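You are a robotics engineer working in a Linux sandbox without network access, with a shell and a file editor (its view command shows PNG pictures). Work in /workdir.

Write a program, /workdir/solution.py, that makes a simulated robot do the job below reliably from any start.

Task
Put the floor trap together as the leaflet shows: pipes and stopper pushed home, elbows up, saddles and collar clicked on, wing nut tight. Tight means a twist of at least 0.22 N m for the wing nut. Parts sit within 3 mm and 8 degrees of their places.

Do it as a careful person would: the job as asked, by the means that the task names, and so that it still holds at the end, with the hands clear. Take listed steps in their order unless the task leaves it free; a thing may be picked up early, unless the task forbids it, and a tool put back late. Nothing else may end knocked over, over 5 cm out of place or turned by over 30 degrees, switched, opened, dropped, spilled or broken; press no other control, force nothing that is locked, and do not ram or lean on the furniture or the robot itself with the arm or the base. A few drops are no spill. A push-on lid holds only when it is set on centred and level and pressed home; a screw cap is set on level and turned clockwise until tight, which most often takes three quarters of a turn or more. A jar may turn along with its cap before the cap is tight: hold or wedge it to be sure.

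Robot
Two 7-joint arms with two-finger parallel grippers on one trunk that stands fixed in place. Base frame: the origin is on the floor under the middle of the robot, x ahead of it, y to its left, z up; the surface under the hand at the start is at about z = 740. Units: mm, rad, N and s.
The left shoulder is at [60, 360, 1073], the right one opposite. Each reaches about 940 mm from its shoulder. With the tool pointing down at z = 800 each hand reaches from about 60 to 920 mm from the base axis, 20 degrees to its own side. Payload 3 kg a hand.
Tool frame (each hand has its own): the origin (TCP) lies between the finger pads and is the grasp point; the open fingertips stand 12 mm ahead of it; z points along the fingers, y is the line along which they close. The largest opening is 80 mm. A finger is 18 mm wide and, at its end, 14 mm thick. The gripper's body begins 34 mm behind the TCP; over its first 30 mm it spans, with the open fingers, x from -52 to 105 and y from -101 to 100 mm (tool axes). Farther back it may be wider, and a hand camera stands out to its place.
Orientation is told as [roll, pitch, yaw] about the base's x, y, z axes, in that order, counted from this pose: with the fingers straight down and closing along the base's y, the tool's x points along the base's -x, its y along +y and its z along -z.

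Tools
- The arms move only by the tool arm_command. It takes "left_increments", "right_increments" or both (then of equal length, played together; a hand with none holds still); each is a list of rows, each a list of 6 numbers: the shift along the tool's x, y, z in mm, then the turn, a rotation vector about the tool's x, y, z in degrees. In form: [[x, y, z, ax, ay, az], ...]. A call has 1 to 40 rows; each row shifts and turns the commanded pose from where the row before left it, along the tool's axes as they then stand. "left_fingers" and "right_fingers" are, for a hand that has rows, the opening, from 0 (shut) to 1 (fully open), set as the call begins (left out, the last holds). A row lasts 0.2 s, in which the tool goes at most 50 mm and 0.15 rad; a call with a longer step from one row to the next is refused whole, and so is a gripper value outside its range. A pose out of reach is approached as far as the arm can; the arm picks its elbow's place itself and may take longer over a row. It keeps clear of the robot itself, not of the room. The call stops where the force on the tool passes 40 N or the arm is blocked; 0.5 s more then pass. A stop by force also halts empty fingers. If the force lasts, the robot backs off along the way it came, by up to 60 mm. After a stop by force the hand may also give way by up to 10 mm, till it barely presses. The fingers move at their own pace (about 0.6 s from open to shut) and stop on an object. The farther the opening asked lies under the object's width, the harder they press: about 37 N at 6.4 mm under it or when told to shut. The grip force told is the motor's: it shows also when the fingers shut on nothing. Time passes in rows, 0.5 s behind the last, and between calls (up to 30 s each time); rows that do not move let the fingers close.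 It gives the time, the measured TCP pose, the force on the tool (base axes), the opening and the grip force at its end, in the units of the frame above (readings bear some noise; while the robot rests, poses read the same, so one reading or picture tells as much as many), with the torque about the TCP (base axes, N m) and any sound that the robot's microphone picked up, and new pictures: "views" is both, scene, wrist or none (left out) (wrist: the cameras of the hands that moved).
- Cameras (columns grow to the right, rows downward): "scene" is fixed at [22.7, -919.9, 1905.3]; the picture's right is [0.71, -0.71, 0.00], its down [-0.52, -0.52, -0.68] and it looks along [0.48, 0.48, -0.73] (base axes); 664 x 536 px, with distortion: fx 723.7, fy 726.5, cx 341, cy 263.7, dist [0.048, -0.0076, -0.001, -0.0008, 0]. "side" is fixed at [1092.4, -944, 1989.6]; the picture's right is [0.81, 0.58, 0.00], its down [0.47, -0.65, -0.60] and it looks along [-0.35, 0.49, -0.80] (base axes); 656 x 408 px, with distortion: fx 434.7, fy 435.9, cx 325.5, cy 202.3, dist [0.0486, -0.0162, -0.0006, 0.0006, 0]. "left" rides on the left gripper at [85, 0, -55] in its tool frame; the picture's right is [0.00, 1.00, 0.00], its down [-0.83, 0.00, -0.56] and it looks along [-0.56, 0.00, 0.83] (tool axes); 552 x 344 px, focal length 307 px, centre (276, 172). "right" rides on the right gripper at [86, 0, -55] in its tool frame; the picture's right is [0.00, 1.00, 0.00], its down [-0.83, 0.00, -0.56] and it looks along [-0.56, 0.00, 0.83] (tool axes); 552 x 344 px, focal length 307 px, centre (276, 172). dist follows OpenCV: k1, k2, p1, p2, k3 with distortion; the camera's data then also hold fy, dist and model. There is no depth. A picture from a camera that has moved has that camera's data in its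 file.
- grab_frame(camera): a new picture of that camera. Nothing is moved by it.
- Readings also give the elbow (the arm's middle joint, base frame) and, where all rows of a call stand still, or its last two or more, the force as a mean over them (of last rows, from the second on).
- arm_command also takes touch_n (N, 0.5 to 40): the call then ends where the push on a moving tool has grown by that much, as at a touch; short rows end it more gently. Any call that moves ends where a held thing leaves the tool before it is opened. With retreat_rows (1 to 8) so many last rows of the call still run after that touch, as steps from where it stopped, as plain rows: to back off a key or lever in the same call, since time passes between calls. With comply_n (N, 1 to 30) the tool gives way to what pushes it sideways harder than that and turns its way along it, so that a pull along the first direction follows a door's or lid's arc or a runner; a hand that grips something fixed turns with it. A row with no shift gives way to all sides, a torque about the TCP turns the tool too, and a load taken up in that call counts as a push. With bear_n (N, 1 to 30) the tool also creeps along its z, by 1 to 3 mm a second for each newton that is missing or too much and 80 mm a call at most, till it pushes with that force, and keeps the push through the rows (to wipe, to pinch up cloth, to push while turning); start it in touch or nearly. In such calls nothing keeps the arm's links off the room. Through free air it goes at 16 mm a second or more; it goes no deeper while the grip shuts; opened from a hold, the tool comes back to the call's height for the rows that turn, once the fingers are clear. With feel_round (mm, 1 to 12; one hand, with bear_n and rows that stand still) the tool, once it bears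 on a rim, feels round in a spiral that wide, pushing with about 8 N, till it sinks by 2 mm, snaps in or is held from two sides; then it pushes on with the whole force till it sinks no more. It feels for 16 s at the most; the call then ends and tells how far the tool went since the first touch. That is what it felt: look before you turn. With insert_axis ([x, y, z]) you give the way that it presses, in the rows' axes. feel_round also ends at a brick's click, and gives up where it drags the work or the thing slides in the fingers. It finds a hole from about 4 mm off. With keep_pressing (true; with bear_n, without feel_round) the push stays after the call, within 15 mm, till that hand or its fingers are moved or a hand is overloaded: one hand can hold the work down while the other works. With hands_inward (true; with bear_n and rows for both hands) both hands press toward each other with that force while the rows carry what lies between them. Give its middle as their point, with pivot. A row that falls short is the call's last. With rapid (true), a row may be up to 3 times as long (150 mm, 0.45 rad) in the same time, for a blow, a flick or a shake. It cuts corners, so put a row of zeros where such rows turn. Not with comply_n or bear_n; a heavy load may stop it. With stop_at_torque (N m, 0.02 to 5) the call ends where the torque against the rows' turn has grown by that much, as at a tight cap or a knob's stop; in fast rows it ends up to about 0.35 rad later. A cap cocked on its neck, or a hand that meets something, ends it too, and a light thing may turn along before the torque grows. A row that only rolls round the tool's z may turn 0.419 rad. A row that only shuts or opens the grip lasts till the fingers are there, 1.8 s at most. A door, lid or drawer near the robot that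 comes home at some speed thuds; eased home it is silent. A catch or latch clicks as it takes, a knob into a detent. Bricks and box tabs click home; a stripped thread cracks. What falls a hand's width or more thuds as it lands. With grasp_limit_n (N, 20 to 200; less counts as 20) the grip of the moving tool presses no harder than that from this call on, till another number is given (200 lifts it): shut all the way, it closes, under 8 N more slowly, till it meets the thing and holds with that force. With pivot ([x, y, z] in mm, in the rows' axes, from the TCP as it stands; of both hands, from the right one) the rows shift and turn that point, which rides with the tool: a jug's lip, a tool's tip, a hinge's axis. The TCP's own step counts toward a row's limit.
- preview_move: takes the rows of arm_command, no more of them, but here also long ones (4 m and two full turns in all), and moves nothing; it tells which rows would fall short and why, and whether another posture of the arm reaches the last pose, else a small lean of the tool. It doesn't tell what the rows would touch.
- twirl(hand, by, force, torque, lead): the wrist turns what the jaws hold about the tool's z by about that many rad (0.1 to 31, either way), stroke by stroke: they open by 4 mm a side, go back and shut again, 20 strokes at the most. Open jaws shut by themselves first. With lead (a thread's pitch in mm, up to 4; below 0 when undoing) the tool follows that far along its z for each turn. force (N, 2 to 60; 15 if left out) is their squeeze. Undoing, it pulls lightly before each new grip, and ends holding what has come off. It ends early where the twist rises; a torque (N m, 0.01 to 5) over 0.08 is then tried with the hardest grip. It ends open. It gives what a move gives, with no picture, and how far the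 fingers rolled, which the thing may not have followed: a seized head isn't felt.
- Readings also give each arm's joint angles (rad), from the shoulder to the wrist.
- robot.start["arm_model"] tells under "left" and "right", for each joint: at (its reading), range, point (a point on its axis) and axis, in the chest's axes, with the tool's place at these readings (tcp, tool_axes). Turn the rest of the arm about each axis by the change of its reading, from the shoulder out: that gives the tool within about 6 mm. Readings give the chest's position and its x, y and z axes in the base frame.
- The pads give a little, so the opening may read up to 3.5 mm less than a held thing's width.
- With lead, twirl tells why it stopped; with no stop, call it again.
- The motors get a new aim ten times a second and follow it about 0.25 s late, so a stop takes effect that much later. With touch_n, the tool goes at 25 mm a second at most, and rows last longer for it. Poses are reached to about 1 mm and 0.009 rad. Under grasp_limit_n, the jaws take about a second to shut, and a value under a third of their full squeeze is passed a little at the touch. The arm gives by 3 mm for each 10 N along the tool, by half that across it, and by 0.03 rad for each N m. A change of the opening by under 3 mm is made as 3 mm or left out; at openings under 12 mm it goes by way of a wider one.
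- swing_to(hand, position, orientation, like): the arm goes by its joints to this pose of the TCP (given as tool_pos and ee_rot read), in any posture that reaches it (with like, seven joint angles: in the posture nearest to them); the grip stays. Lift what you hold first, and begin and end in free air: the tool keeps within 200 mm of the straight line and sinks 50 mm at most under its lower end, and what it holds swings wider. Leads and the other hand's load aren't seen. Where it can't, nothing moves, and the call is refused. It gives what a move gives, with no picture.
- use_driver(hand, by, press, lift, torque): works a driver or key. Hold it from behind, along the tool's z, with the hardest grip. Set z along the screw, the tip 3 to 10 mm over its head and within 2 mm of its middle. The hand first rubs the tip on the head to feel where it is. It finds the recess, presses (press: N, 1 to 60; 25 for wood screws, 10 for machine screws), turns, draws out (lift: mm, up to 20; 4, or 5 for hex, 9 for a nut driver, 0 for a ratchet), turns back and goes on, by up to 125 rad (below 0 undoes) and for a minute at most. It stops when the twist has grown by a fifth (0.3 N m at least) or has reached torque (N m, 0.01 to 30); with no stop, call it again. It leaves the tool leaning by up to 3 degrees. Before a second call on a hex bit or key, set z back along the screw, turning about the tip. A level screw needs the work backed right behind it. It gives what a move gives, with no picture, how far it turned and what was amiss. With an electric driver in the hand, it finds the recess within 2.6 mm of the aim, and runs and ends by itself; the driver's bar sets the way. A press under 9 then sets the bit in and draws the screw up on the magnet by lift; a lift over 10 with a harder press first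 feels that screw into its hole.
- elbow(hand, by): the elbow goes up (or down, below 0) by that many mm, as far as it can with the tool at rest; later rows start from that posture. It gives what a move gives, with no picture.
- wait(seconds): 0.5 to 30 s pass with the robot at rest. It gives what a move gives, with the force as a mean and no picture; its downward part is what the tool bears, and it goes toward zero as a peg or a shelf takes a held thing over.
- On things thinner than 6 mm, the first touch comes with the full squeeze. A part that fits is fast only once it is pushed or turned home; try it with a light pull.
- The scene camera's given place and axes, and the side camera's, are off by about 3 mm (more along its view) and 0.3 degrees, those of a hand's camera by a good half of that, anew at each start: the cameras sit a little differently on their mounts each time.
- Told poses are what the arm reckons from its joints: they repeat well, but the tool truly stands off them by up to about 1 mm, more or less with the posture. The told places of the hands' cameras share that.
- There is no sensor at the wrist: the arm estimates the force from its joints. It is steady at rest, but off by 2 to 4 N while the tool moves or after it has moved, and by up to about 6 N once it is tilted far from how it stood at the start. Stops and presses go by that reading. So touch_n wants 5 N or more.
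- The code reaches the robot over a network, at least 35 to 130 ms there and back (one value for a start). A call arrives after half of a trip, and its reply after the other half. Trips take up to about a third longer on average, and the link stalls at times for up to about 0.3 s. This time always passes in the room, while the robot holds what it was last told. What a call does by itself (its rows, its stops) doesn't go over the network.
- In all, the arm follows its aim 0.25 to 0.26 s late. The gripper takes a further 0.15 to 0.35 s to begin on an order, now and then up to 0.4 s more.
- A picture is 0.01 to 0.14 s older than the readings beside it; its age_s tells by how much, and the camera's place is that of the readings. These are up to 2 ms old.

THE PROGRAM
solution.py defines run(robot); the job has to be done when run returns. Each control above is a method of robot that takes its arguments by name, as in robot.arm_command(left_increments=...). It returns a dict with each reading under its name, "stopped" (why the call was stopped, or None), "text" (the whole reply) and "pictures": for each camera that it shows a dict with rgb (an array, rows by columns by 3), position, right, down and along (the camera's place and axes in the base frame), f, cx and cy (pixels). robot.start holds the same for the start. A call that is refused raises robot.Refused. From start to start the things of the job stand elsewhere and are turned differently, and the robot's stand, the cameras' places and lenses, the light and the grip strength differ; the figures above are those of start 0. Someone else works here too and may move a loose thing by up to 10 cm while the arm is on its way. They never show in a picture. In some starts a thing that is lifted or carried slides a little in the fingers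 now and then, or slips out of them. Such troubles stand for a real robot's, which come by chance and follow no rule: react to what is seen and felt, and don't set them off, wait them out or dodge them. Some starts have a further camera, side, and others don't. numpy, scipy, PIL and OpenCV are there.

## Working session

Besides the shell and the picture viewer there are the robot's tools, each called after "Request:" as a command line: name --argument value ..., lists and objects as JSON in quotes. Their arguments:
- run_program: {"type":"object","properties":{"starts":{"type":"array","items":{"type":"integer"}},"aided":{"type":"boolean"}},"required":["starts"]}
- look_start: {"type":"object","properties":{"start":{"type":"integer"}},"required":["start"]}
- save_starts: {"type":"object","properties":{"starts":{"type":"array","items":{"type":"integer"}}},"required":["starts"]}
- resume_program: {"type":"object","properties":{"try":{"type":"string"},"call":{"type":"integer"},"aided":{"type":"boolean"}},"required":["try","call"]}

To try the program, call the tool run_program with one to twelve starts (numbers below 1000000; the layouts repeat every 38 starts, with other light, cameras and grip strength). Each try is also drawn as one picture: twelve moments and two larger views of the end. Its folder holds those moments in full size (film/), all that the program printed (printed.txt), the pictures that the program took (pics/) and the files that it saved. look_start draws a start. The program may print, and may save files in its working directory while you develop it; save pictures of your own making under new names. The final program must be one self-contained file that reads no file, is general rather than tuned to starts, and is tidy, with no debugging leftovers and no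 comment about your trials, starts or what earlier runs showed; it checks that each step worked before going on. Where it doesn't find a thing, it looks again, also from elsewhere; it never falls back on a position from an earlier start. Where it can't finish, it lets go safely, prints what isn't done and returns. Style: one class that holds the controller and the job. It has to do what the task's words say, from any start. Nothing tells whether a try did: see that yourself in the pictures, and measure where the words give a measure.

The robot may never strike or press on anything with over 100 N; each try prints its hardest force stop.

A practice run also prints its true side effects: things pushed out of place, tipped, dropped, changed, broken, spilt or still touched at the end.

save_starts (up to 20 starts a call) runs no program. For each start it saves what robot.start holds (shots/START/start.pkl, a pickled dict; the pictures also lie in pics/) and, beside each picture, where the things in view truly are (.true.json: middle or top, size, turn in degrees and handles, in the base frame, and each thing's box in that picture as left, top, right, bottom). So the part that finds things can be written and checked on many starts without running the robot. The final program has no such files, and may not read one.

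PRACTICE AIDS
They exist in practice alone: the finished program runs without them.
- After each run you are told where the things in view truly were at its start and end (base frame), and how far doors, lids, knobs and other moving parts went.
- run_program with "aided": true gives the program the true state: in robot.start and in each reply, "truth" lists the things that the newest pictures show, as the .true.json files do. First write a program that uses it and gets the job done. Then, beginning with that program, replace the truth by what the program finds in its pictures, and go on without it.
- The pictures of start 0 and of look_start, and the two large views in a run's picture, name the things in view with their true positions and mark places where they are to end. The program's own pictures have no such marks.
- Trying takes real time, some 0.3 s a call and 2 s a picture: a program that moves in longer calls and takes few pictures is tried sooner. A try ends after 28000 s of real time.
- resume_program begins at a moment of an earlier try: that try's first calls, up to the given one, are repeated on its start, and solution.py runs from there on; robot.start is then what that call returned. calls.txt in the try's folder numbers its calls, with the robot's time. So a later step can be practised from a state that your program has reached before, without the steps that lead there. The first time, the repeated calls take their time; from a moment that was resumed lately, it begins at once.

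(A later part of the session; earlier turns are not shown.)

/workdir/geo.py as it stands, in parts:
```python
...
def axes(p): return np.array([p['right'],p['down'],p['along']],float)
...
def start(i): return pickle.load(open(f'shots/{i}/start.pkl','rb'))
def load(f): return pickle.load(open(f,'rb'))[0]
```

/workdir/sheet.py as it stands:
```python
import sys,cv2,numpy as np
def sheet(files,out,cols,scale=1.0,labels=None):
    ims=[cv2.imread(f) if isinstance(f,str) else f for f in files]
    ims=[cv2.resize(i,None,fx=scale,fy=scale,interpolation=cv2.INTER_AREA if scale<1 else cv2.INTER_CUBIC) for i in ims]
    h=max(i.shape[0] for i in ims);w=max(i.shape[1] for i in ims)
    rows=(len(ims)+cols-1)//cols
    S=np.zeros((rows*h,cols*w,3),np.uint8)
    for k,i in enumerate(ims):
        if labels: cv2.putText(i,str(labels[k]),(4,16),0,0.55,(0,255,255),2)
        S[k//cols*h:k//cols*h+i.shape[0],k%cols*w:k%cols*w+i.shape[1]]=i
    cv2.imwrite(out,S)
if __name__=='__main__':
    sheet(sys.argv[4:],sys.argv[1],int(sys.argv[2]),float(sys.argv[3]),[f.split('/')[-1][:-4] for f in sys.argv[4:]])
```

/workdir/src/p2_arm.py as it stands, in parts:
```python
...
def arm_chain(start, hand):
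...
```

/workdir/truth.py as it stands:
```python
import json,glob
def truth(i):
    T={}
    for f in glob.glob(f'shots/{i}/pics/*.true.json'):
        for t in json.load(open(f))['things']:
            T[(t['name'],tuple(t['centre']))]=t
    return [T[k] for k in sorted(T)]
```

View /workdir/tmp/a.png

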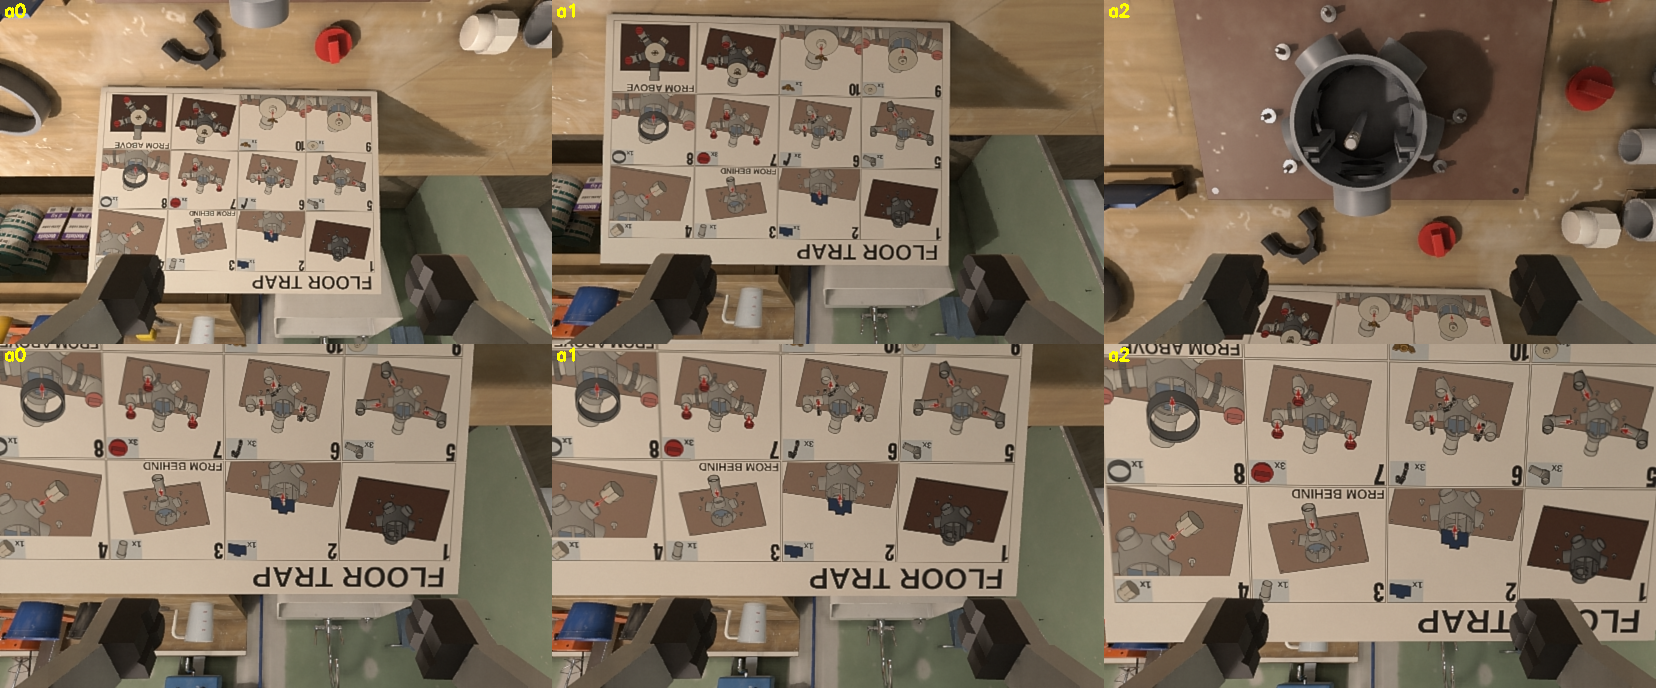

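```bash
cd /workdir && for r in 007 008 009 010 011 012 013; do echo "== $r"; sed -n '/^def run/,$p' runs/${r}_start0/solution.py | cut -c1-230; done | head -170
```

```text
== 007
def run(robot):
    d=Dev(robot)
    d.go('right',[520,-120,950],ori())
    d.go('left',[520,400,1100],ori(-90,-20))
    d.cam_to('left',[520,330,1060],ori(-90,-55.8))
    for k,yaw in enumerate((0,90,180)):
        d.go('right',[520,-120,950],ori(yaw),fingers=[1,.5,0][k]); d.cmd('right',[[0]*6]*2)
        d.snap('left','g%d'%k); pickle.dump(d.pose('right'),open('g%d.pose'%k,'wb'))
    d.cam_to('left',[520,110,950],ori(-90,-55.8))
    for k,yaw,f in ((3,180,1),(4,90,1),(5,90,0),(6,0,.3)):
        d.go('right',[520,-120,950],ori(yaw),fingers=f); d.cmd('right',[[0]*6]*4)
        d.snap('left','g%d'%k); pickle.dump(d.pose('right'),open('g%d.pose'%k,'wb'))
        d.snap('right','h%d'%k)
== 008
def run(robot):
    d=Dev(robot);h='right'
    print(os.getcwd(),os.path.exists('/workdir/base.py'),os.cpu_count())
    def S(r,tag): print(tag,'t%.1f'%r['clock'],np.array(r[h+'_tool_pos']),np.degrees(r[h+'_ee_rot']),'F',np.array(r[h+'_wrist_force']),'w',r[h+'_gripper_width'],r['stopped'] or '',d.extra(r).split('right joints')[0])
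    t=time.time()
    r=d.upd(robot.swing_to(hand=h,position=[620,-430,900],orientation=[0,0,0.5],like=[-.1,.3,0,2,0,.8,-.6]));S(r,'swing');print(r[h+'_joint angles'],time.time()-t)
    for i in range(3): S(d.cmd(h,[[0]*6]),'zero')
    S(d.cmd(h,[[0,0,40,0,0,0]]*2),'down80')
    for i in range(3): S(d.cmd(h,[[0]*6]),'zero')
    for i in range(3): S(d.cmd(h,[[0,0,.5,0,0,0]]),'z.5')
    for i in range(3): S(d.cmd(h,[[0,.5,0,0,0,0]]),'y.5')
    S(d.upd(robot.wait(seconds=2)),'wait')
    S(d.cmd(h,[[0,0,25,0,0,0]]*2,fingers=0),'down50')
    t=time.time()
    S(d.cmd(h,[[0,0,2,0,0,0]]*15,touch_n=6),'touch');print(time.time()-t)
    S(d.cmd(h,[[0]*6]),'zero');S(d.cmd(h,[[0]*6]*3),'zero')
    S(d.cmd(h,[[0,0,2,0,0,0]]),'z2');S(d.cmd(h,[[0,0,2,0,0,0]]),'z2');S(d.cmd(h,[[0]*6]*3),'zero');S(d.cmd(h,[[0,0,2,0,0,0]]),'z2')
    S(d.cmd(h,[[0,0,-10,0,0,0]]),'z-10')
    S(d.cmd(h,[[0]*6]*10,bear_n=15),'bear15');S(d.cmd(h,[[0]*6]*3),'zero')
    S(d.cmd(h,[[0]*6]*10,bear_n=30),'bear30');S(d.cmd(h,[[0]*6]*3),'zero')
    S(d.cmd(h,[[0,0,1,0,0,0]]*20),'push');S(d.cmd(h,[[0]*6]*3),'zero')
    S(d.cmd(h,[[0,0,-30,0,0,0]]*4),'up')
    t=time.time()
    r=d.upd(robot.swing_to(hand=h,position=[560,-50,1000],orientation=[0,0,3.0],like=[.5,.3,0,2,0,.8,-2.6]));S(r,'swing');print(r[h+'_joint angles'],time.time()-t)
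    t=time.time();r=robot.grab_frame(camera=h);print(time.time()-t,[k for k in r if 'left' not in k])
    t=time.time();r=robot.preview_move(right_increments=[[0,0,100,0,0,0],[-400,0,0,0,0,0]]);print(time.time()-t,r)
== 009
def run(robot):
    d=Dev(robot,'left');d.swing(shift(400,450,1050)@ori());d.h='right'
    G=grip([0,0,80.5],Y*-1,-Z)
    d.pick(shift(779.1,-355.4,744.2)@turn(Y,2.1)@G,48);d.snap('b0');d.line(d.aim@shift(z=-30),step=10)
    d.via(TRAP@shift(24,0,107)@G,1030,'above');d.snap('b1')
    for i in range(3): d.rel([0,0,-4],'in',step=2,touch_n=8)
    d.line(TRAP@shift(24,0,56)@G,'in',step=5,touch_n=8);d.snap('b2');d.fingers(44,'open');d.snap('b3');d.rel([0,0,60]);d.snap('b4')
    # saddle
    a=np.radians(20);G=grip([1,0,52],Y,[np.cos(a),0,-np.sin(a)])
    if G[2,0]<0: G=G@turn(Z,180)
    d.pick(shift(544.6,-514.1,748.3)@turn(Z,-84.1)@turn(Y,91)@shift(-4,0,1)@G,46,1020);G=shift(-4,0,1)@G;d.rel([0,0,60]);d.snap('s0')
    S=shift(560,-470,740)@turn(Z,90)
    d.via(shift(z=6)@S@G,900);d.rel([0,0,-8],'set',step=2,touch_n=6);d.fingers(46,'open');d.line(d.aim@shift(z=-40));d.snap('s1')
    G=grip([0,0,53],Y,turn(Y,15)[:3,:3]@-Z)
    if G[0,0]<0: G=G@turn(Z,180)
    d.pick(S@turn(Z,180)@G,46,900);d.rel([0,0,40]);d.snap('s2')
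    S=TRAP@turn(Z,-72)@shift(103,0,3)
    d.via(shift(z=25)@S@G,1000,'above');d.snap('s3')
    for i in range(16):
        r=d.rel([0,0,-2 if i>3 else -3],'in')
        if r['right_wrist_force'][2]>33 or r['stopped']: break
    d.snap('s4');d.line(d.pose());d.fingers(46,'open');d.line(d.aim@shift(z=-40));d.snap('s5')
    # collar
    a=np.radians(115);rad=np.array([np.cos(a),np.sin(a),0]);tan=np.cross(Z,rad)
    G=grip(55.2*rad+[0,0,35],rad,-Z*np.cos(.5)-tan*np.sin(.5))
    d.pick(shift(938.2,-484.9,740)@G,30,1000);d.rel([-10,0,50]);d.snap('c0')
    d.via(TRAP@shift(z=110)@G,1000 if 0 else 985,'above');d.snap('c1')
    for i in range(14):
        r=d.rel([0,0,-2],'in')
        if r['right_wrist_force'][2]>25 or r['stopped']: break
    d.snap('c2');d.line(d.pose());d.fingers(25,'open');d.rel([0,0,50]);d.snap('c3');d.snap('c4','side')
== 010
def run(robot):
    d=Dev(robot,'right')
    d.fingers(0)
    for az in (-65,180):
        a=np.radians(az);rad=np.array([np.cos(a),np.sin(a),0]);tan=np.cross(Z,rad)
        T=TRAP@grip(55.2*rad+[0,0,135+8+3],-tan,-Z)
        d.via(T,980,'over');press(d,9,33);d.rel([0,0,40])
    G=grip([0,0,21],Y,-Z)
    d.pick(shift(675.85,-575.45,740)@G,55,980);d.rel([0,0,30]);d.snap('l0')
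    d.via(TRAP@shift(z=173)@G,1000,'above');d.snap('l1')
    d.rel([0,0,-38],'lid',step=3,touch_n=8);press(d,8,10);d.snap('l2');d.line(d.pose());d.fingers(50);d.rel([0,0,50]);d.snap('l3')
    G=grip([0,0,11],Y,-Z)
    d.pick(shift(563.53,-389.21,740)@turn(Z,14.18)@G,36,980);d.rel([0,0,30]);d.snap('n0')
    d.via(TRAP@shift(z=175)@turn(Z,240)@G,1000,'above');d.snap('n1')
    press(d,8,5,(0,0,-2));d.snap('n2')
    for i in range(5):
        d.line(d.aim@turn(Z,60)@shift(z=.3),'turn')
    d.snap('n3')
== 011
def run(robot):
    d=Dev(robot,'right')
    print(d.pose())
    def roll(deg,dz,tag,n=9,**k):
        rows=[[0,0,dz/n,0,0,deg/n]]*n
        T=d.aim
        for r in rows: T=T@nudge(np.array(r))
        r=d.done(robot.arm_command(right_increments=rows,**k),T,tag)
        print('   T',r['right_wrist_torque'],'q7',r['right_joint angles'][6], 'yaw',heading(d.pose()[:3,0]))
        return r
    d.aims['right']=shift(694.8,-80.17,d.pose()[2,3])@turn(Z,heading(-d.pose()[:3,0]))@DOWN
    for i in range(16):
        d.fingers(58);roll(-180,0,'back');d.fingers(0,'shut')
        r=roll(180,0.62,'turn',stop_at_torque=0.35)
        if i%4==0: d.snap('s%d'%i)
        if r['stopped']:
            print(r['text']);break
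    print(robot.wait(seconds=1)['right_wrist_torque'])
    d.snap('e')
    d.fingers(58);d.rel([0,0,60]);d.snap('f')
== 012
def run(robot):
    d=Dev(robot,'right')
    def roll(deg,dz,tag,n=1,still=0,**k):
        rows=[[0,0,dz/n,0,0,deg/n]]*n+[[0]*6]*still
        T=d.aim
        for r in rows: T=T@nudge(np.array(r))
        r=d.done(robot.arm_command(right_increments=rows,**k),T,'')
        print(tag,'T',r['right_wrist_torque'],'yaw %.1f aim %.1f'%(heading(d.pose()[:3,0]),heading(d.aim[:3,0])),r['right_gripper_width'],r['right_gripper_force'])
        return r
    for i in range(40):
        r=roll(6 if i<12 else 3,0,'t',still=4)
        if i%8==7: d.snap('s%d'%i)
        if r['right_wrist_torque'][2]>1.1 or 'heard' in r['text']: break
    d.snap('e')
    d.fingers(58);d.rel([0,0,60]);d.snap('f')
    p=d.pose()
    robot.arm_command(right_increments=[[0.14,0,0,0,0,0.14]]*40);d.last.update(robot.arm_command(right_increments=[[0]*6]))
    print(difference(p,d.pose()))
== 013
def run(robot):
    d=Dev(robot,'right');d.swing(shift(400,-450,1050)@DOWN)
    d.h='left'
    TL=shift(1.4,-0.5,0)@TRAP
    # outlet: left takes it by the middle
    P=shift(819.2,294.1,770.9)@turn(Z,90.15)@turn(Y,-1.7)
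    G=grip([0,0,0],X*0+Y,-Z);G=turn(Y,0)@G
    G=grip([0,0,0],-Y,-Z)
    print('cam',(P@G)[:3,0])
    d.pick(P@G,72,980);d.rel([0,0,40]);d.snap('o0')
    Q=shift(585,-220,779.3)@turn(Y,-2.6)
    d.via(shift(z=8)@Q@G,1000,'over');d.rel([0,0,-10],'down',step=2,touch_n=6);d.fingers(58);d.snap('o1');d.fingers(75);d.rel([0,0,80]);d.snap('o2');robot.wait(seconds=5);d.snap('o3')
    d.rel([0,0,120]);d.swing(shift(450,400,1050)@DOWN);d.h='right'
    G=grip([36,0,0],-Y,turn(Y,-25)[:3,:3]@-Z);Q=shift(-1.4,.5,0)@Q
    d.pick(Q@G,76,1000);d.rel([0,0,30]);d.snap('o4')
    S=TRAP@shift(85+50+5,0,62)
    d.via(shift(z=30)@S@G,1020,'over');d.line(S@G,'front');d.snap('o5');press(d,20,34,-2.5*S[:3,0]);d.snap('o6');d.line(d.pose());d.fingers(74);d.rel([0,0,60]);d.snap('o7')
    d.rel([-50,0,150]);d.swing(shift(400,-450,1050)@DOWN);d.h='left'
    # stopper
    P=shift(833.1,192.6,762.4)@turn(Z,88)
    G=grip([10,0,0],-Y,turn(Y,25)[:3,:3]@-Z)
    print('cam',(P@G)[:3,0],(P@G)[:3,2])
    d.pick(P@G,66,980);d.rel([0,0,40]);d.snap('s0')
    S=TL@turn(Z,144)@shift(81+21.5+5,0,25)
    d.via(shift(z=30)@S@G,1020,'over');d.line(S@G,'front');d.snap('s1');press(d,20,34,-2.5*S[:3,0]);d.snap('s2');d.line(d.pose());d.fingers(62);d.line(d.aim@shift(z=-60));d.snap('s3')
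    # branch
    P=shift(572.8,328.7,764.7)@turn(Z,89.25)@turn(Y,-3.3)
    G=grip([0,0,19],Y,turn(Y,0)[:3,:3]@-Z)
    print('cam',(P@G)[:3,0],(P@G)[:3,2])
    d.pick(P@G,68,1000);d.rel([0,0,60]);d.snap('b0')
    S=TL@turn(Z,72)@shift(81+97.5+5,0,25.5)
    d.via(shift(z=30)@S@G,1020,'over');d.line(S@G,'front');d.snap('b1');press(d,22,34,-2.5*S[:3,0]);d.snap('b2');d.line(d.pose());d.fingers(66);d.rel([0,0,70]);d.snap('b3')
    d.rel([0,0,100]);d.snap('b4')
```

```bash
cd /workdir && grep -h "stopped\|leant\|reach" runs/0*_start0/printed.txt | cut -c1-420 | awk 'NR%3==1' | head -14; python3 - <<'E'
from lab import *
st=pickle.load(open('shots/0/start.pkl','rb'))
for h in('left','right'):
    c=arm_chain(st,h);print(h,c.axes.round(2).tolist(),c.points.round(0).tolist(),c.limits.tolist())
print([k for k in st])
from truth import truth
for t in truth(0)[:20]:print(t)
E
```

```text
r t8.6 [ 720.4  -59.8 1029.1] [ 0.17 17.3   0.23] F [-0.1 -0.2 -1.5] T [-0.04  0.02  0.13] w 80.0 0.0 err 37.6  right hand out of reach, approached as far as the arm can: row 6 (row 6: the arm is stretched; short by 3.0 mm and 0.035 rad) | right joints allow a turn about the tool's z of: [1.571, -4.189]
r t9.1 [ 924.2 -124.6 1011.9] [  0.23 -31.4    0.  ] F [-0.2  0.6 -1.4] T [-0.33 -0.15 -0.2 ] w 80.0 0.0 err 125.2  right hand out of reach, approached as far as the arm can: row 2 (row 2: the arm is stretched; short by 10.0 mm and 0.0 rad) | right joints allow a turn about the tool's z of: [1.745, -4.014]
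touch t18.8 [ 618.6 -428.9  751.9] [ 0.23 -0.11 28.59] F [ 0.3  0.6 -0.9] w 0.0 stopped in row 11 (right hand): the force on the tool changed by as much as was asked; the commanded pose now lies on the row's line, as far along as the tool got 
0.5353028774261475 ['stopped', 'text', 'taken', 'pictures']
turn [694.6 -80.4 917.1] e [ -0.2  -0.2  -3.4   0.    0.  -58.7] F [-1.6 -0.3 -0.7] w 16.6 37.1 stopped in row 7 (right hand): the torque grew by the amount asked; the commanded pose is  
front [871.6 -78.5 829.7] e [ 2.5  1.7 12.1  0.2  0.7  0.1] F [-1.3 -1.   0. ] w 54.9 36.5  the right forearm leant on something, up to 40 N | hardest press of base, trunk or arm so far: 37 N
 [869.9 -79.2 828.9] e [ 0.5 -0.5  0.3  0.   0.   0. ] F [-0.2 -0.6 -0.1] w 73.9 0.0  the right forearm leant on something, up to 8 N | hardest press of base, trunk or arm so far: 37 N
left [[0.0, 0.0, -1.0], [0.12, 0.99, 0.0], [0.0, -0.0, -1.0], [0.23, 0.97, 0.0], [-0.94, 0.22, 0.24], [0.23, 0.97, -0.0], [0.0, 0.0, 1.0]] [[60.0, 360.0, 1073.0], [60.0, 360.0, 1073.0], [59.0, 360.0, 1389.0], [140.0, 341.0, 1389.0], [522.0, 252.0, 1377.0], [522.0, 252.0, 1377.0], [608.0, 231.0, 1270.0]] [[-2.86234, 2.86234], [-1.72788, 1.72788], [-2.86234, 2.86234], [0.10472, 3.03687], [-2.86234, 2.86234], [-0.57596, 3.12414], [-3.64774, 2.07694]]
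right [[0.0, 0.0, 1.0], [-0.06, 1.0, 0.0], [-0.25, -0.01, 0.97], [-0.12, 0.99, -0.02], [0.95, 0.11, -0.28], [-0.12, 0.99, -0.0], [0.0, -0.0, -1.0]] [[60.0, -360.0, 1073.0], [60.0, -360.0, 1073.0], [-18.0, -364.0, 1379.0], [62.0, -354.0, 1399.0], [450.0, -306.0, 1370.0], [450.0, -306.0, 1370.0], [538.0, -296.0, 1263.0]] [[-2.86234, 2.86234], [-1.72788, 1.72788], [-2.86234, 2.86234], [0.10472, 3.03687], [-2.86234, 2.86234], [-0.57596, 3.12414], [-3.64774, 2.07694]]
['stopped', 'text', 'clock', 'left_tool_pos', 'left_ee_rot', 'left_wrist_force', 'left_wrist_torque', 'left_gripper_width', 'left_gripper_force', 'left_joint angles', 'left_elbow', 'right_tool_pos', 'right_ee_rot', 'right_wrist_force', 'right_wrist_torque', 'right_gripper_width', 'right_gripper_force', 'right_joint angles', 'right_elbow', 'chest position', 'chest axes', 'pictures', 'arm_model']
{'name': 'blanking stopper', 'centre': [832.0, 193.0, 763.0], 'size': [45.0, 45.0, 43.0], 'yaw': 178.0, 'tilt': 90, 'foot_top_z': [740.0, 785.0], 'box': [242, 156, 267, 183]}
{'name': 'inlet branch', 'centre': [571.0, 292.0, 777.0], 'size': [47.0, 77.0, 121.0], 'yaw': 179.0, 'tilt': 87, 'foot_top_z': [735.0, 819.0], 'box': [275, 0, 376, 34]}
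{'name': 'inlet branch', 'centre': [653.0, 303.0, 777.0], 'size': [47.0, 77.0, 121.0], 'yaw': 173.0, 'tilt': 87, 'foot_top_z': [735.0, 819.0], 'box': [282, 50, 372, 102]}
{'name': 'inlet branch', 'centre': [730.0, 283.0, 777.0], 'size': [47.0, 77.0, 121.0], 'yaw': -178.0, 'tilt': 87, 'foot_top_z': [735.0, 819.0], 'box': [270, 101, 351, 146]}
{'name': 'outlet pipe', 'centre': [818.0, 295.0, 772.0], 'size': [57.0, 57.0, 100.0], 'yaw': -180.0, 'tilt': 88, 'foot_top_z': [740.0, 804.0], 'box': [283, 150, 343, 183]}
{'name': 'pipe saddle', 'centre': [548.0, -542.0, 748.0], 'size': [16.0, 78.0, 58.0], 'yaw': -84.0, 'tilt': 91, 'foot_top_z': [739.0, 756.0]}
{'name': 'pipe saddle', 'centre': [807.0, -554.0, 748.0], 'size': [16.0, 78.0, 58.0], 'yaw': 20.0, 'tilt': 91, 'foot_top_z': [739.0, 756.0]}
{'name': 'pipe saddle', 'centre': [860.0, -169.0, 748.0], 'size': [16.0, 78.0, 58.0], 'yaw': 36.0, 'tilt': 91, 'foot_top_z': [739.0, 756.0], 'box': [38, 170, 84, 193]}
{'name': 'riser collar', 'centre': [939.0, -485.0, 759.0], 'size': [118.0, 118.0, 38.0], 'yaw': 171.0, 'tilt': 0, 'foot_top_z': [740.0, 778.0]}
{'name': 'sealing lid', 'centre': [676.0, -575.0, 752.0], 'size': [116.0, 116.0, 25.0], 'yaw': 77.0, 'tilt': 0, 'foot_top_z': [740.0, 765.0]}
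{'name': 'siphon baffle', 'centre': [782.0, -355.0, 787.0], 'size': [84.0, 4.0, 86.0], 'yaw': -90.0, 'tilt': 2, 'foot_top_z': [744.0, 830.0]}
{'name': 'test bung', 'centre': [559.0, 162.0, 756.0], 'size': [47.0, 47.0, 33.0], 'yaw': 79.0, 'tilt': 0, 'foot_top_z': [740.0, 773.0], 'box': [207, 0, 242, 16]}
{'name': 'test bung', 'centre': [668.0, 167.0, 756.0], 'size': [47.0, 47.0, 33.0], 'yaw': -107.0, 'tilt': 0, 'foot_top_z': [740.0, 773.0], 'box': [218, 62, 249, 94]}
{'name': 'test bung', 'centre': [852.0, 9.0, 756.0], 'size': [47.0, 47.0, 33.0], 'yaw': -167.0, 'tilt': 0, 'foot_top_z': [740.0, 773.0], 'box': [143, 164, 170, 189]}
{'name': 'wing nut', 'centre': [564.0, -389.0, 750.0], 'size': [44.0, 18.0, 21.0], 'yaw': 14.0, 'tilt': 0, 'foot_top_z': [740.0, 761.0]}
```

```bash
cd /workdir && cut -c1-170 runs/012_start0/printed.txt | head -50; cut -c1-200 runs/011_start0/printed.txt | grep -A1 "^turn" | head -40; tail -5 runs/011_start0/printed.txt | cut -c1-600;  grep -n "in \|heard" runs/009_start0/printed.txt | cut -c1-150 | head -60
```

```text
t T [-0.3, 0.09, -0.01] yaw -65.5 aim -65.7 17.0 37.3
t T [-0.21, 0.22, -0.02] yaw -71.5 aim -71.7 17.0 37.0
t T [-0.2, 0.14, 0.09] yaw -77.8 aim -77.7 17.0 37.3
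t T [-0.29, 0.1, 0.06] yaw -83.4 aim -83.7 17.0 37.3
t T [-0.18, 0.08, 0.01] yaw -89.6 aim -89.7 17.0 36.9
t T [-0.13, 0.06, 0.15] yaw -95.8 aim -95.7 17.0 37.5
t T [-0.19, 0.05, 0.05] yaw -101.9 aim -101.7 17.0 37.4
t T [-0.17, 0.02, 0.24] yaw -107.6 aim -107.7 17.0 36.9
t T [-0.11, -0.13, 0.09] yaw -113.5 aim -113.7 17.0 37.0
t T [-0.14, 0.07, 0.13] yaw -119.5 aim -119.7 17.0 36.7
t T [-0.12, 0.03, 0.14] yaw -125.6 aim -125.7 17.0 36.9
t T [-0.08, 0.11, 0.02] yaw -131.8 aim -131.7 16.8 37.2
t T [-0.09, 0.05, -0.03] yaw -134.8 aim -134.7 16.6 37.0
t T [-0.12, 0.02, 0.0] yaw -137.7 aim -137.7 16.5 37.2
t T [-0.08, -0.09, -0.11] yaw -141.0 aim -140.7 16.2 36.9
t T [0.05, 0.27, -0.07] yaw -143.5 aim -143.7 16.0 36.8
t T [-0.33, 0.04, 0.11] yaw -146.4 aim -146.7 16.0 37.0
t T [-0.11, 0.2, 0.16] yaw -149.4 aim -149.7 16.0 36.6
t T [-0.15, -0.02, 0.04] yaw -152.6 aim -152.7 16.0 37.1
t T [0.09, -0.07, 0.22] yaw -155.2 aim -155.7 16.2 37.4
t T [-0.37, -0.17, 0.1] yaw -158.2 aim -158.7 16.2 36.9
t T [-0.02, -0.05, 0.3] yaw -161.3 aim -161.7 16.2 36.9
t T [-0.18, 0.1, 0.21] yaw -164.1 aim -164.7 16.2 36.9
t T [-0.29, 0.13, 0.26] yaw -167.3 aim -167.7 16.2 37.0
t T [-0.37, 0.08, 0.12] yaw -170.5 aim -170.7 16.3 37.1
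t T [-0.29, -0.05, 0.11] yaw -173.3 aim -173.7 16.6 37.2
t T [-0.36, -0.1, 0.39] yaw -176.1 aim -176.7 16.8 37.1
t T [-0.44, 0.0, 0.37] yaw -179.4 aim -179.7 17.0 36.6
t T [-0.14, -0.19, 0.37] yaw 177.8 aim 177.3 17.0 36.8
t T [-0.07, -0.18, 0.31] yaw 174.9 aim 174.3 17.0 37.0
t T [-0.06, -0.22, 0.4] yaw 171.9 aim 171.3 17.0 36.8
t T [0.05, -0.15, 0.52] yaw 169.0 aim 168.3 17.0 37.3
t T [-0.22, 0.0, 0.52] yaw 166.2 aim 165.3 17.0 37.0
t T [-0.46, 0.17, 0.67] yaw 163.2 aim 162.3 17.1 37.1
t T [-0.15, -0.31, 0.76] yaw 160.5 aim 159.3 17.3 36.8
t T [-0.05, -0.36, 0.76] yaw 157.6 aim 156.3 17.3 36.9
t T [-0.05, -0.39, 0.85] yaw 154.5 aim 153.3 17.4 37.0
t T [-0.1, -0.42, 0.86] yaw 151.7 aim 150.3 17.4 36.8
t T [-0.3, 0.31, 0.97] yaw 148.8 aim 147.3 17.6 36.5
t T [-0.29, 0.14, 1.12] yaw 146.0 aim 144.3 17.8 37.3
[4.36 0.93 0.29 0.   0.08 5.61]
turn [695.8 -80.4 926.3] e [ 1.  -0.2 -0.4 -0.2 -0.2 -0.1] F [ 4.1 -0.8  0.1] w 17.0 37.1  
   T [-0.13, -0.05, 0.04] q7 1.262 yaw 120.12591040882897
--
turn [695.6 -80.4 925. ] e [ 0.8 -0.2 -1.1 -0.1 -0.1 -0.1] F [ 3.  -1.3  0.3] w 17.0 36.7  
   T [-0.15, -0.01, 0.02] q7 1.26 yaw 120.12591040882897
--
turn [695.8 -80.7 924.2] e [ 1.  -0.5 -1.2 -0.3 -0.2 -0.1] F [ 1.5 -1.3  2.4] w 17.0 37.0  
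   T [-0.2, -0.14, 0.06] q7 1.258 yaw 120.18320618834206
--
turn [695.4 -80.4 923.5] e [ 0.6 -0.2 -1.3 -0.2 -0.2  0.2] F [ 3.  -1.1  0.6] w 17.0 37.4  
   T [-0.09, 0.01, 0.07] q7 1.265 yaw 119.89672729077667
--
turn [695.6 -80.5 922.5] e [ 0.8 -0.3 -1.7 -0.2  0.  -0.1] F [ 1.9 -1.2  1.5] w 17.0 36.7  
   T [-0.18, 0.01, -0.06] q7 1.257 yaw 120.12591040882897
--
turn [695.5 -80.4 921.1] e [ 0.7 -0.2 -2.5 -0.1 -0.2 -0. ] F [ 2.3 -1.2 -1.9] w 17.0 37.4  
   T [-0.04, -0.05, 0.07] q7 1.262 yaw 120.0686146293159
--
turn [695.5 -80.3 920.4] e [ 0.7 -0.1 -2.6 -0.2 -0.1 -0. ] F [ 2.7 -1.5  1.6] w 17.0 36.9  
   T [-0.24, 0.15, 0.16] q7 1.26 yaw 120.06861462931587
--
turn [695.7 -80.6 919.8] e [ 0.9 -0.4 -2.5 -0.2 -0.2  0.1] F [ 2.1 -1.3  1.4] w 17.0 36.6  
   T [-0.11, 0.18, 0.02] q7 1.265 yaw 120.01131884980282
--
turn [695.7 -80.9 918.7] e [ 0.9 -0.7 -3.  -0.3 -0.   0. ] F [ 4.6 -1.5  0.6] w 17.0 36.7  
   T [-0.1, 0.18, 0.09] q7 1.26 yaw 120.0686146293159
--
turn [695.8 -80.4 918.2] e [ 1.  -0.2 -2.9 -0.2 -0.2  0.2] F [ 1.6 -1.8  1.8] w 17.0 37.3  
   T [-0.08, -0.06, -0.02] q7 1.269 yaw 119.89672729077667
--
turn [694.6 -80.4 917.1] e [ -0.2  -0.2  -3.4   0.    0.  -58.7] F [-1.6 -0.3 -0.7] w 16.6 37.1 stopped in row 7 (right hand): the torque grew by the amount asked; the commanded pose is  
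   T [-0.02, 0.11, 0.11] q7 0.314 yaw 178.79678863022528
right joints allow a turn about the tool's z of: [2.094, -4.538]
chest position: [0.0, -0.1, 1072.9]
chest axes: [[1.0, 0.0, 0.0], [0.0, 1.0, 0.0], [0.0, 0.0, 1.0]]
stopped in row 7 (right hand): the torque grew by the amount asked; the commanded pose is now the measured one
[0.08, 0.03, 0.23]
3:in [719.2 -80.3 939.7] e [ 0.4 -0.1  0.2  0.1 -0.1 -0.2] F [-1.1 -0.5 -0.7] w 31.4 36.9  
4:in [719.  -80.3 935.6] e [ 0.2 -0.1  0.1  0.1 -0.1 -0.2] F [-1.5  0.2 -1. ] w 31.4 37.4  
5:in [719.  -80.4 931.8] e [ 0.2 -0.2  0.3  0.1 -0.1 -0.2] F [-1.1  0.6 -0.9] w 31.4 37.0  
6:in [718.9 -79.8 892.5] e [ 0.1  0.4  0.   0.1 -0.1 -0.2] F [-1.5 -1.1 -0.1] w 31.4 37.1  
9:set [ 559.9 -477.2  796. ] e [-0.1 -0.4  3.6 -0.  -0.1  0.1] F [-0.4  1.4 -0.6] w 27.0 36.7 stopped in row 4 (right hand): the force on the tool cha
13:in [ 727.  -178.5  834.1] e [ 0.1  0.6  0.2 -0.1  0.1  0.1] F [-0.4  0.8 -0.6] w 27.2 36.6  
14:in [ 726.8 -178.7  831.4] e [-0.1  0.4  0.5 -0.1  0.1  0.1] F [-1.1  1.8 -0.9] w 27.2 36.9  
15:in [ 727.3 -179.2  828.5] e [ 0.4 -0.1  0.6 -0.2  0.2 -0. ] F [0.3 0.6 0.4] w 27.2 36.8  
16:in [ 727.7 -180.   825.4] e [ 0.8 -0.9  0.5 -0.1  0.2 -0. ] F [ 0.7 -0.2 -0.2] w 27.4 37.0  
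17:in [ 727.5 -179.8  823.9] e [ 0.6 -0.7  1.  -0.1  0.3 -0.1] F [ 0.3 -0.6  0. ] w 27.2 37.3  
18:in [ 727.6 -179.7  821.6] e [ 0.7 -0.6  0.7 -0.1  0.3 -0.1] F [ 0.7 -1.5  0.1] w 27.2 37.0  
19:in [ 727.3 -179.9  819.8] e [ 0.4 -0.8  0.9 -0.1  0.3 -0.1] F [ 0.7 -2.2  0.9] w 27.4 36.5  
20:in [ 727.2 -179.9  817.7] e [ 0.3 -0.8  0.8 -0.1  0.3 -0.1] F [ 2.  -2.9  0.2] w 27.2 36.5  
21:in [ 727.4 -180.   816.1] e [ 0.5 -0.9  1.2 -0.1  0.3 -0.1] F [ 2.1 -2.2  0.2] w 27.2 36.9  
22:in [ 727.2 -180.1  813.4] e [ 0.3 -1.   0.5 -0.   0.3 -0. ] F [ 1.6 -1.   0.9] w 27.2 36.5  
23:in [ 727.3 -180.1  813.4] e [ 0.4 -1.   2.5 -0.   0.2 -0. ] F [ 0.7 -1.2  3.3] w 27.2 36.6  
24:in [ 727.5 -180.   813.3] e [ 0.6 -0.9  4.4 -0.1  0.2 -0. ] F [-1.1 -1.4  6.8] w 27.2 36.6  
25:in [ 727.6 -179.6  813.2] e [ 0.7 -0.5  6.3 -0.1  0.2 -0. ] F [-2.3 -1.8 10.6] w 27.2 36.4  
26:in [ 728.  -179.6  813.1] e [ 1.1 -0.5  8.2 -0.2  0.2 -0. ] F [-4.1 -2.4 14.8] w 27.2 36.4  
27:in [ 727.9 -180.5  812.1] e [ 1.  -1.4  9.2 -0.1 -0.  -0. ] F [-3.2 -3.  15.4] w 27.4 36.4  heard: snap
28:in [ 727.9 -180.5  812.1] e [ 1.  -1.4 11.2 -0.1 -0.  -0. ] F [-5.2 -3.6 19.6] w 27.2 36.7  
32:in [670.1 -31.2 898.6] e [ 0.4 -0.2  0.1 -0.1 -0.2  0.2] F [-1.3  0.5 -0.2] w 5.8 37.1  
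33:in [670.1 -31.  896.3] e [ 0.4 -0.  -0.2 -0.1 -0.2  0.2] F [-1.3  0.4 -1.4] w 5.8 37.0  
34:in [670.  -31.  894.1] e [ 0.3 -0.  -0.4 -0.1 -0.1  0.2] F [-1.4  0.6 -1. ] w 5.8 37.0  
35:in [669.9 -30.9 892.7] e [ 0.2  0.1  0.2 -0.1 -0.2  0.2] F [-1.5  0.1 -1. ] w 5.8 36.6  
36:in [670.2 -31.  890.4] e [ 0.5 -0.  -0.1 -0.1 -0.2  0.3] F [-0.7  0.3  0.2] w 5.8 36.5  
37:in [670.1 -31.1 889.2] e [ 0.4 -0.1  0.7 -0.  -0.1  0.2] F [-1.2 -0.4  1.4] w 5.8 36.9  
38:in [670.1 -31.1 889.1] e [ 0.4 -0.1  2.6  0.1 -0.1  0.2] F [-1.3 -0.6  3.6] w 5.8 36.8  
39:in [670.1 -31.1 888.5] e [ 0.4 -0.1  4.   0.2 -0.2  0.2] F [-1.8 -0.5  6.2] w 5.8 37.0  
40:in [670.2 -31.  888. ] e [ 0.5 -0.   5.5  0.2 -0.2  0.2] F [-2.1 -0.8 10.2] w 5.8 37.1  
41:in [670.2 -31.  888. ] e [ 0.5 -0.   7.5  0.1 -0.3  0.2] F [-1.2 -0.5 13.6] w 5.8 36.0  
42:in [670.2 -30.9 888. ] e [ 0.5  0.1  9.5  0.1 -0.3  0.2] F [-2.  -0.6 16.9] w 5.8 37.0  
43:in [670.2 -30.7 887.8] e [ 0.5  0.3 11.3  0.1 -0.5  0.2] F [-2.8 -1.1 20.2] w 5.8 37.3  
44:in [670.2 -30.7 887.8] e [ 0.5  0.3 13.3  0.1 -0.6  0.2] F [-3.8 -1.9 23.8] w 5.8 36.9  
45:in [670.1 -30.6 887.8] e [ 0.4  0.4 15.3  0.1 -0.6  0.2] F [-4.8 -2.5 27.2] w 5.8 36.7  
```

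```bash
cd /workdir && python3 sheet.py tmp/a.png 3 1.0 runs/007_start0/g0.png runs/007_start0/g1.png runs/007_start0/g2.png runs/007_start0/g3.png runs/007_start0/g5.png runs/007_start0/h5.png; python3 sheet.py tmp/b.png 3 1.0 runs/013_start0/b1.png runs/013_start0/o5.png runs/013_start0/s1.png runs/009_start0/b1.png runs/009_start0/s3.png runs/009_start0/c1.png runs/010_start0/l1.png runs/010_start0/n1.png runs/013_start0/b4.png
```

```text
(no output)
```

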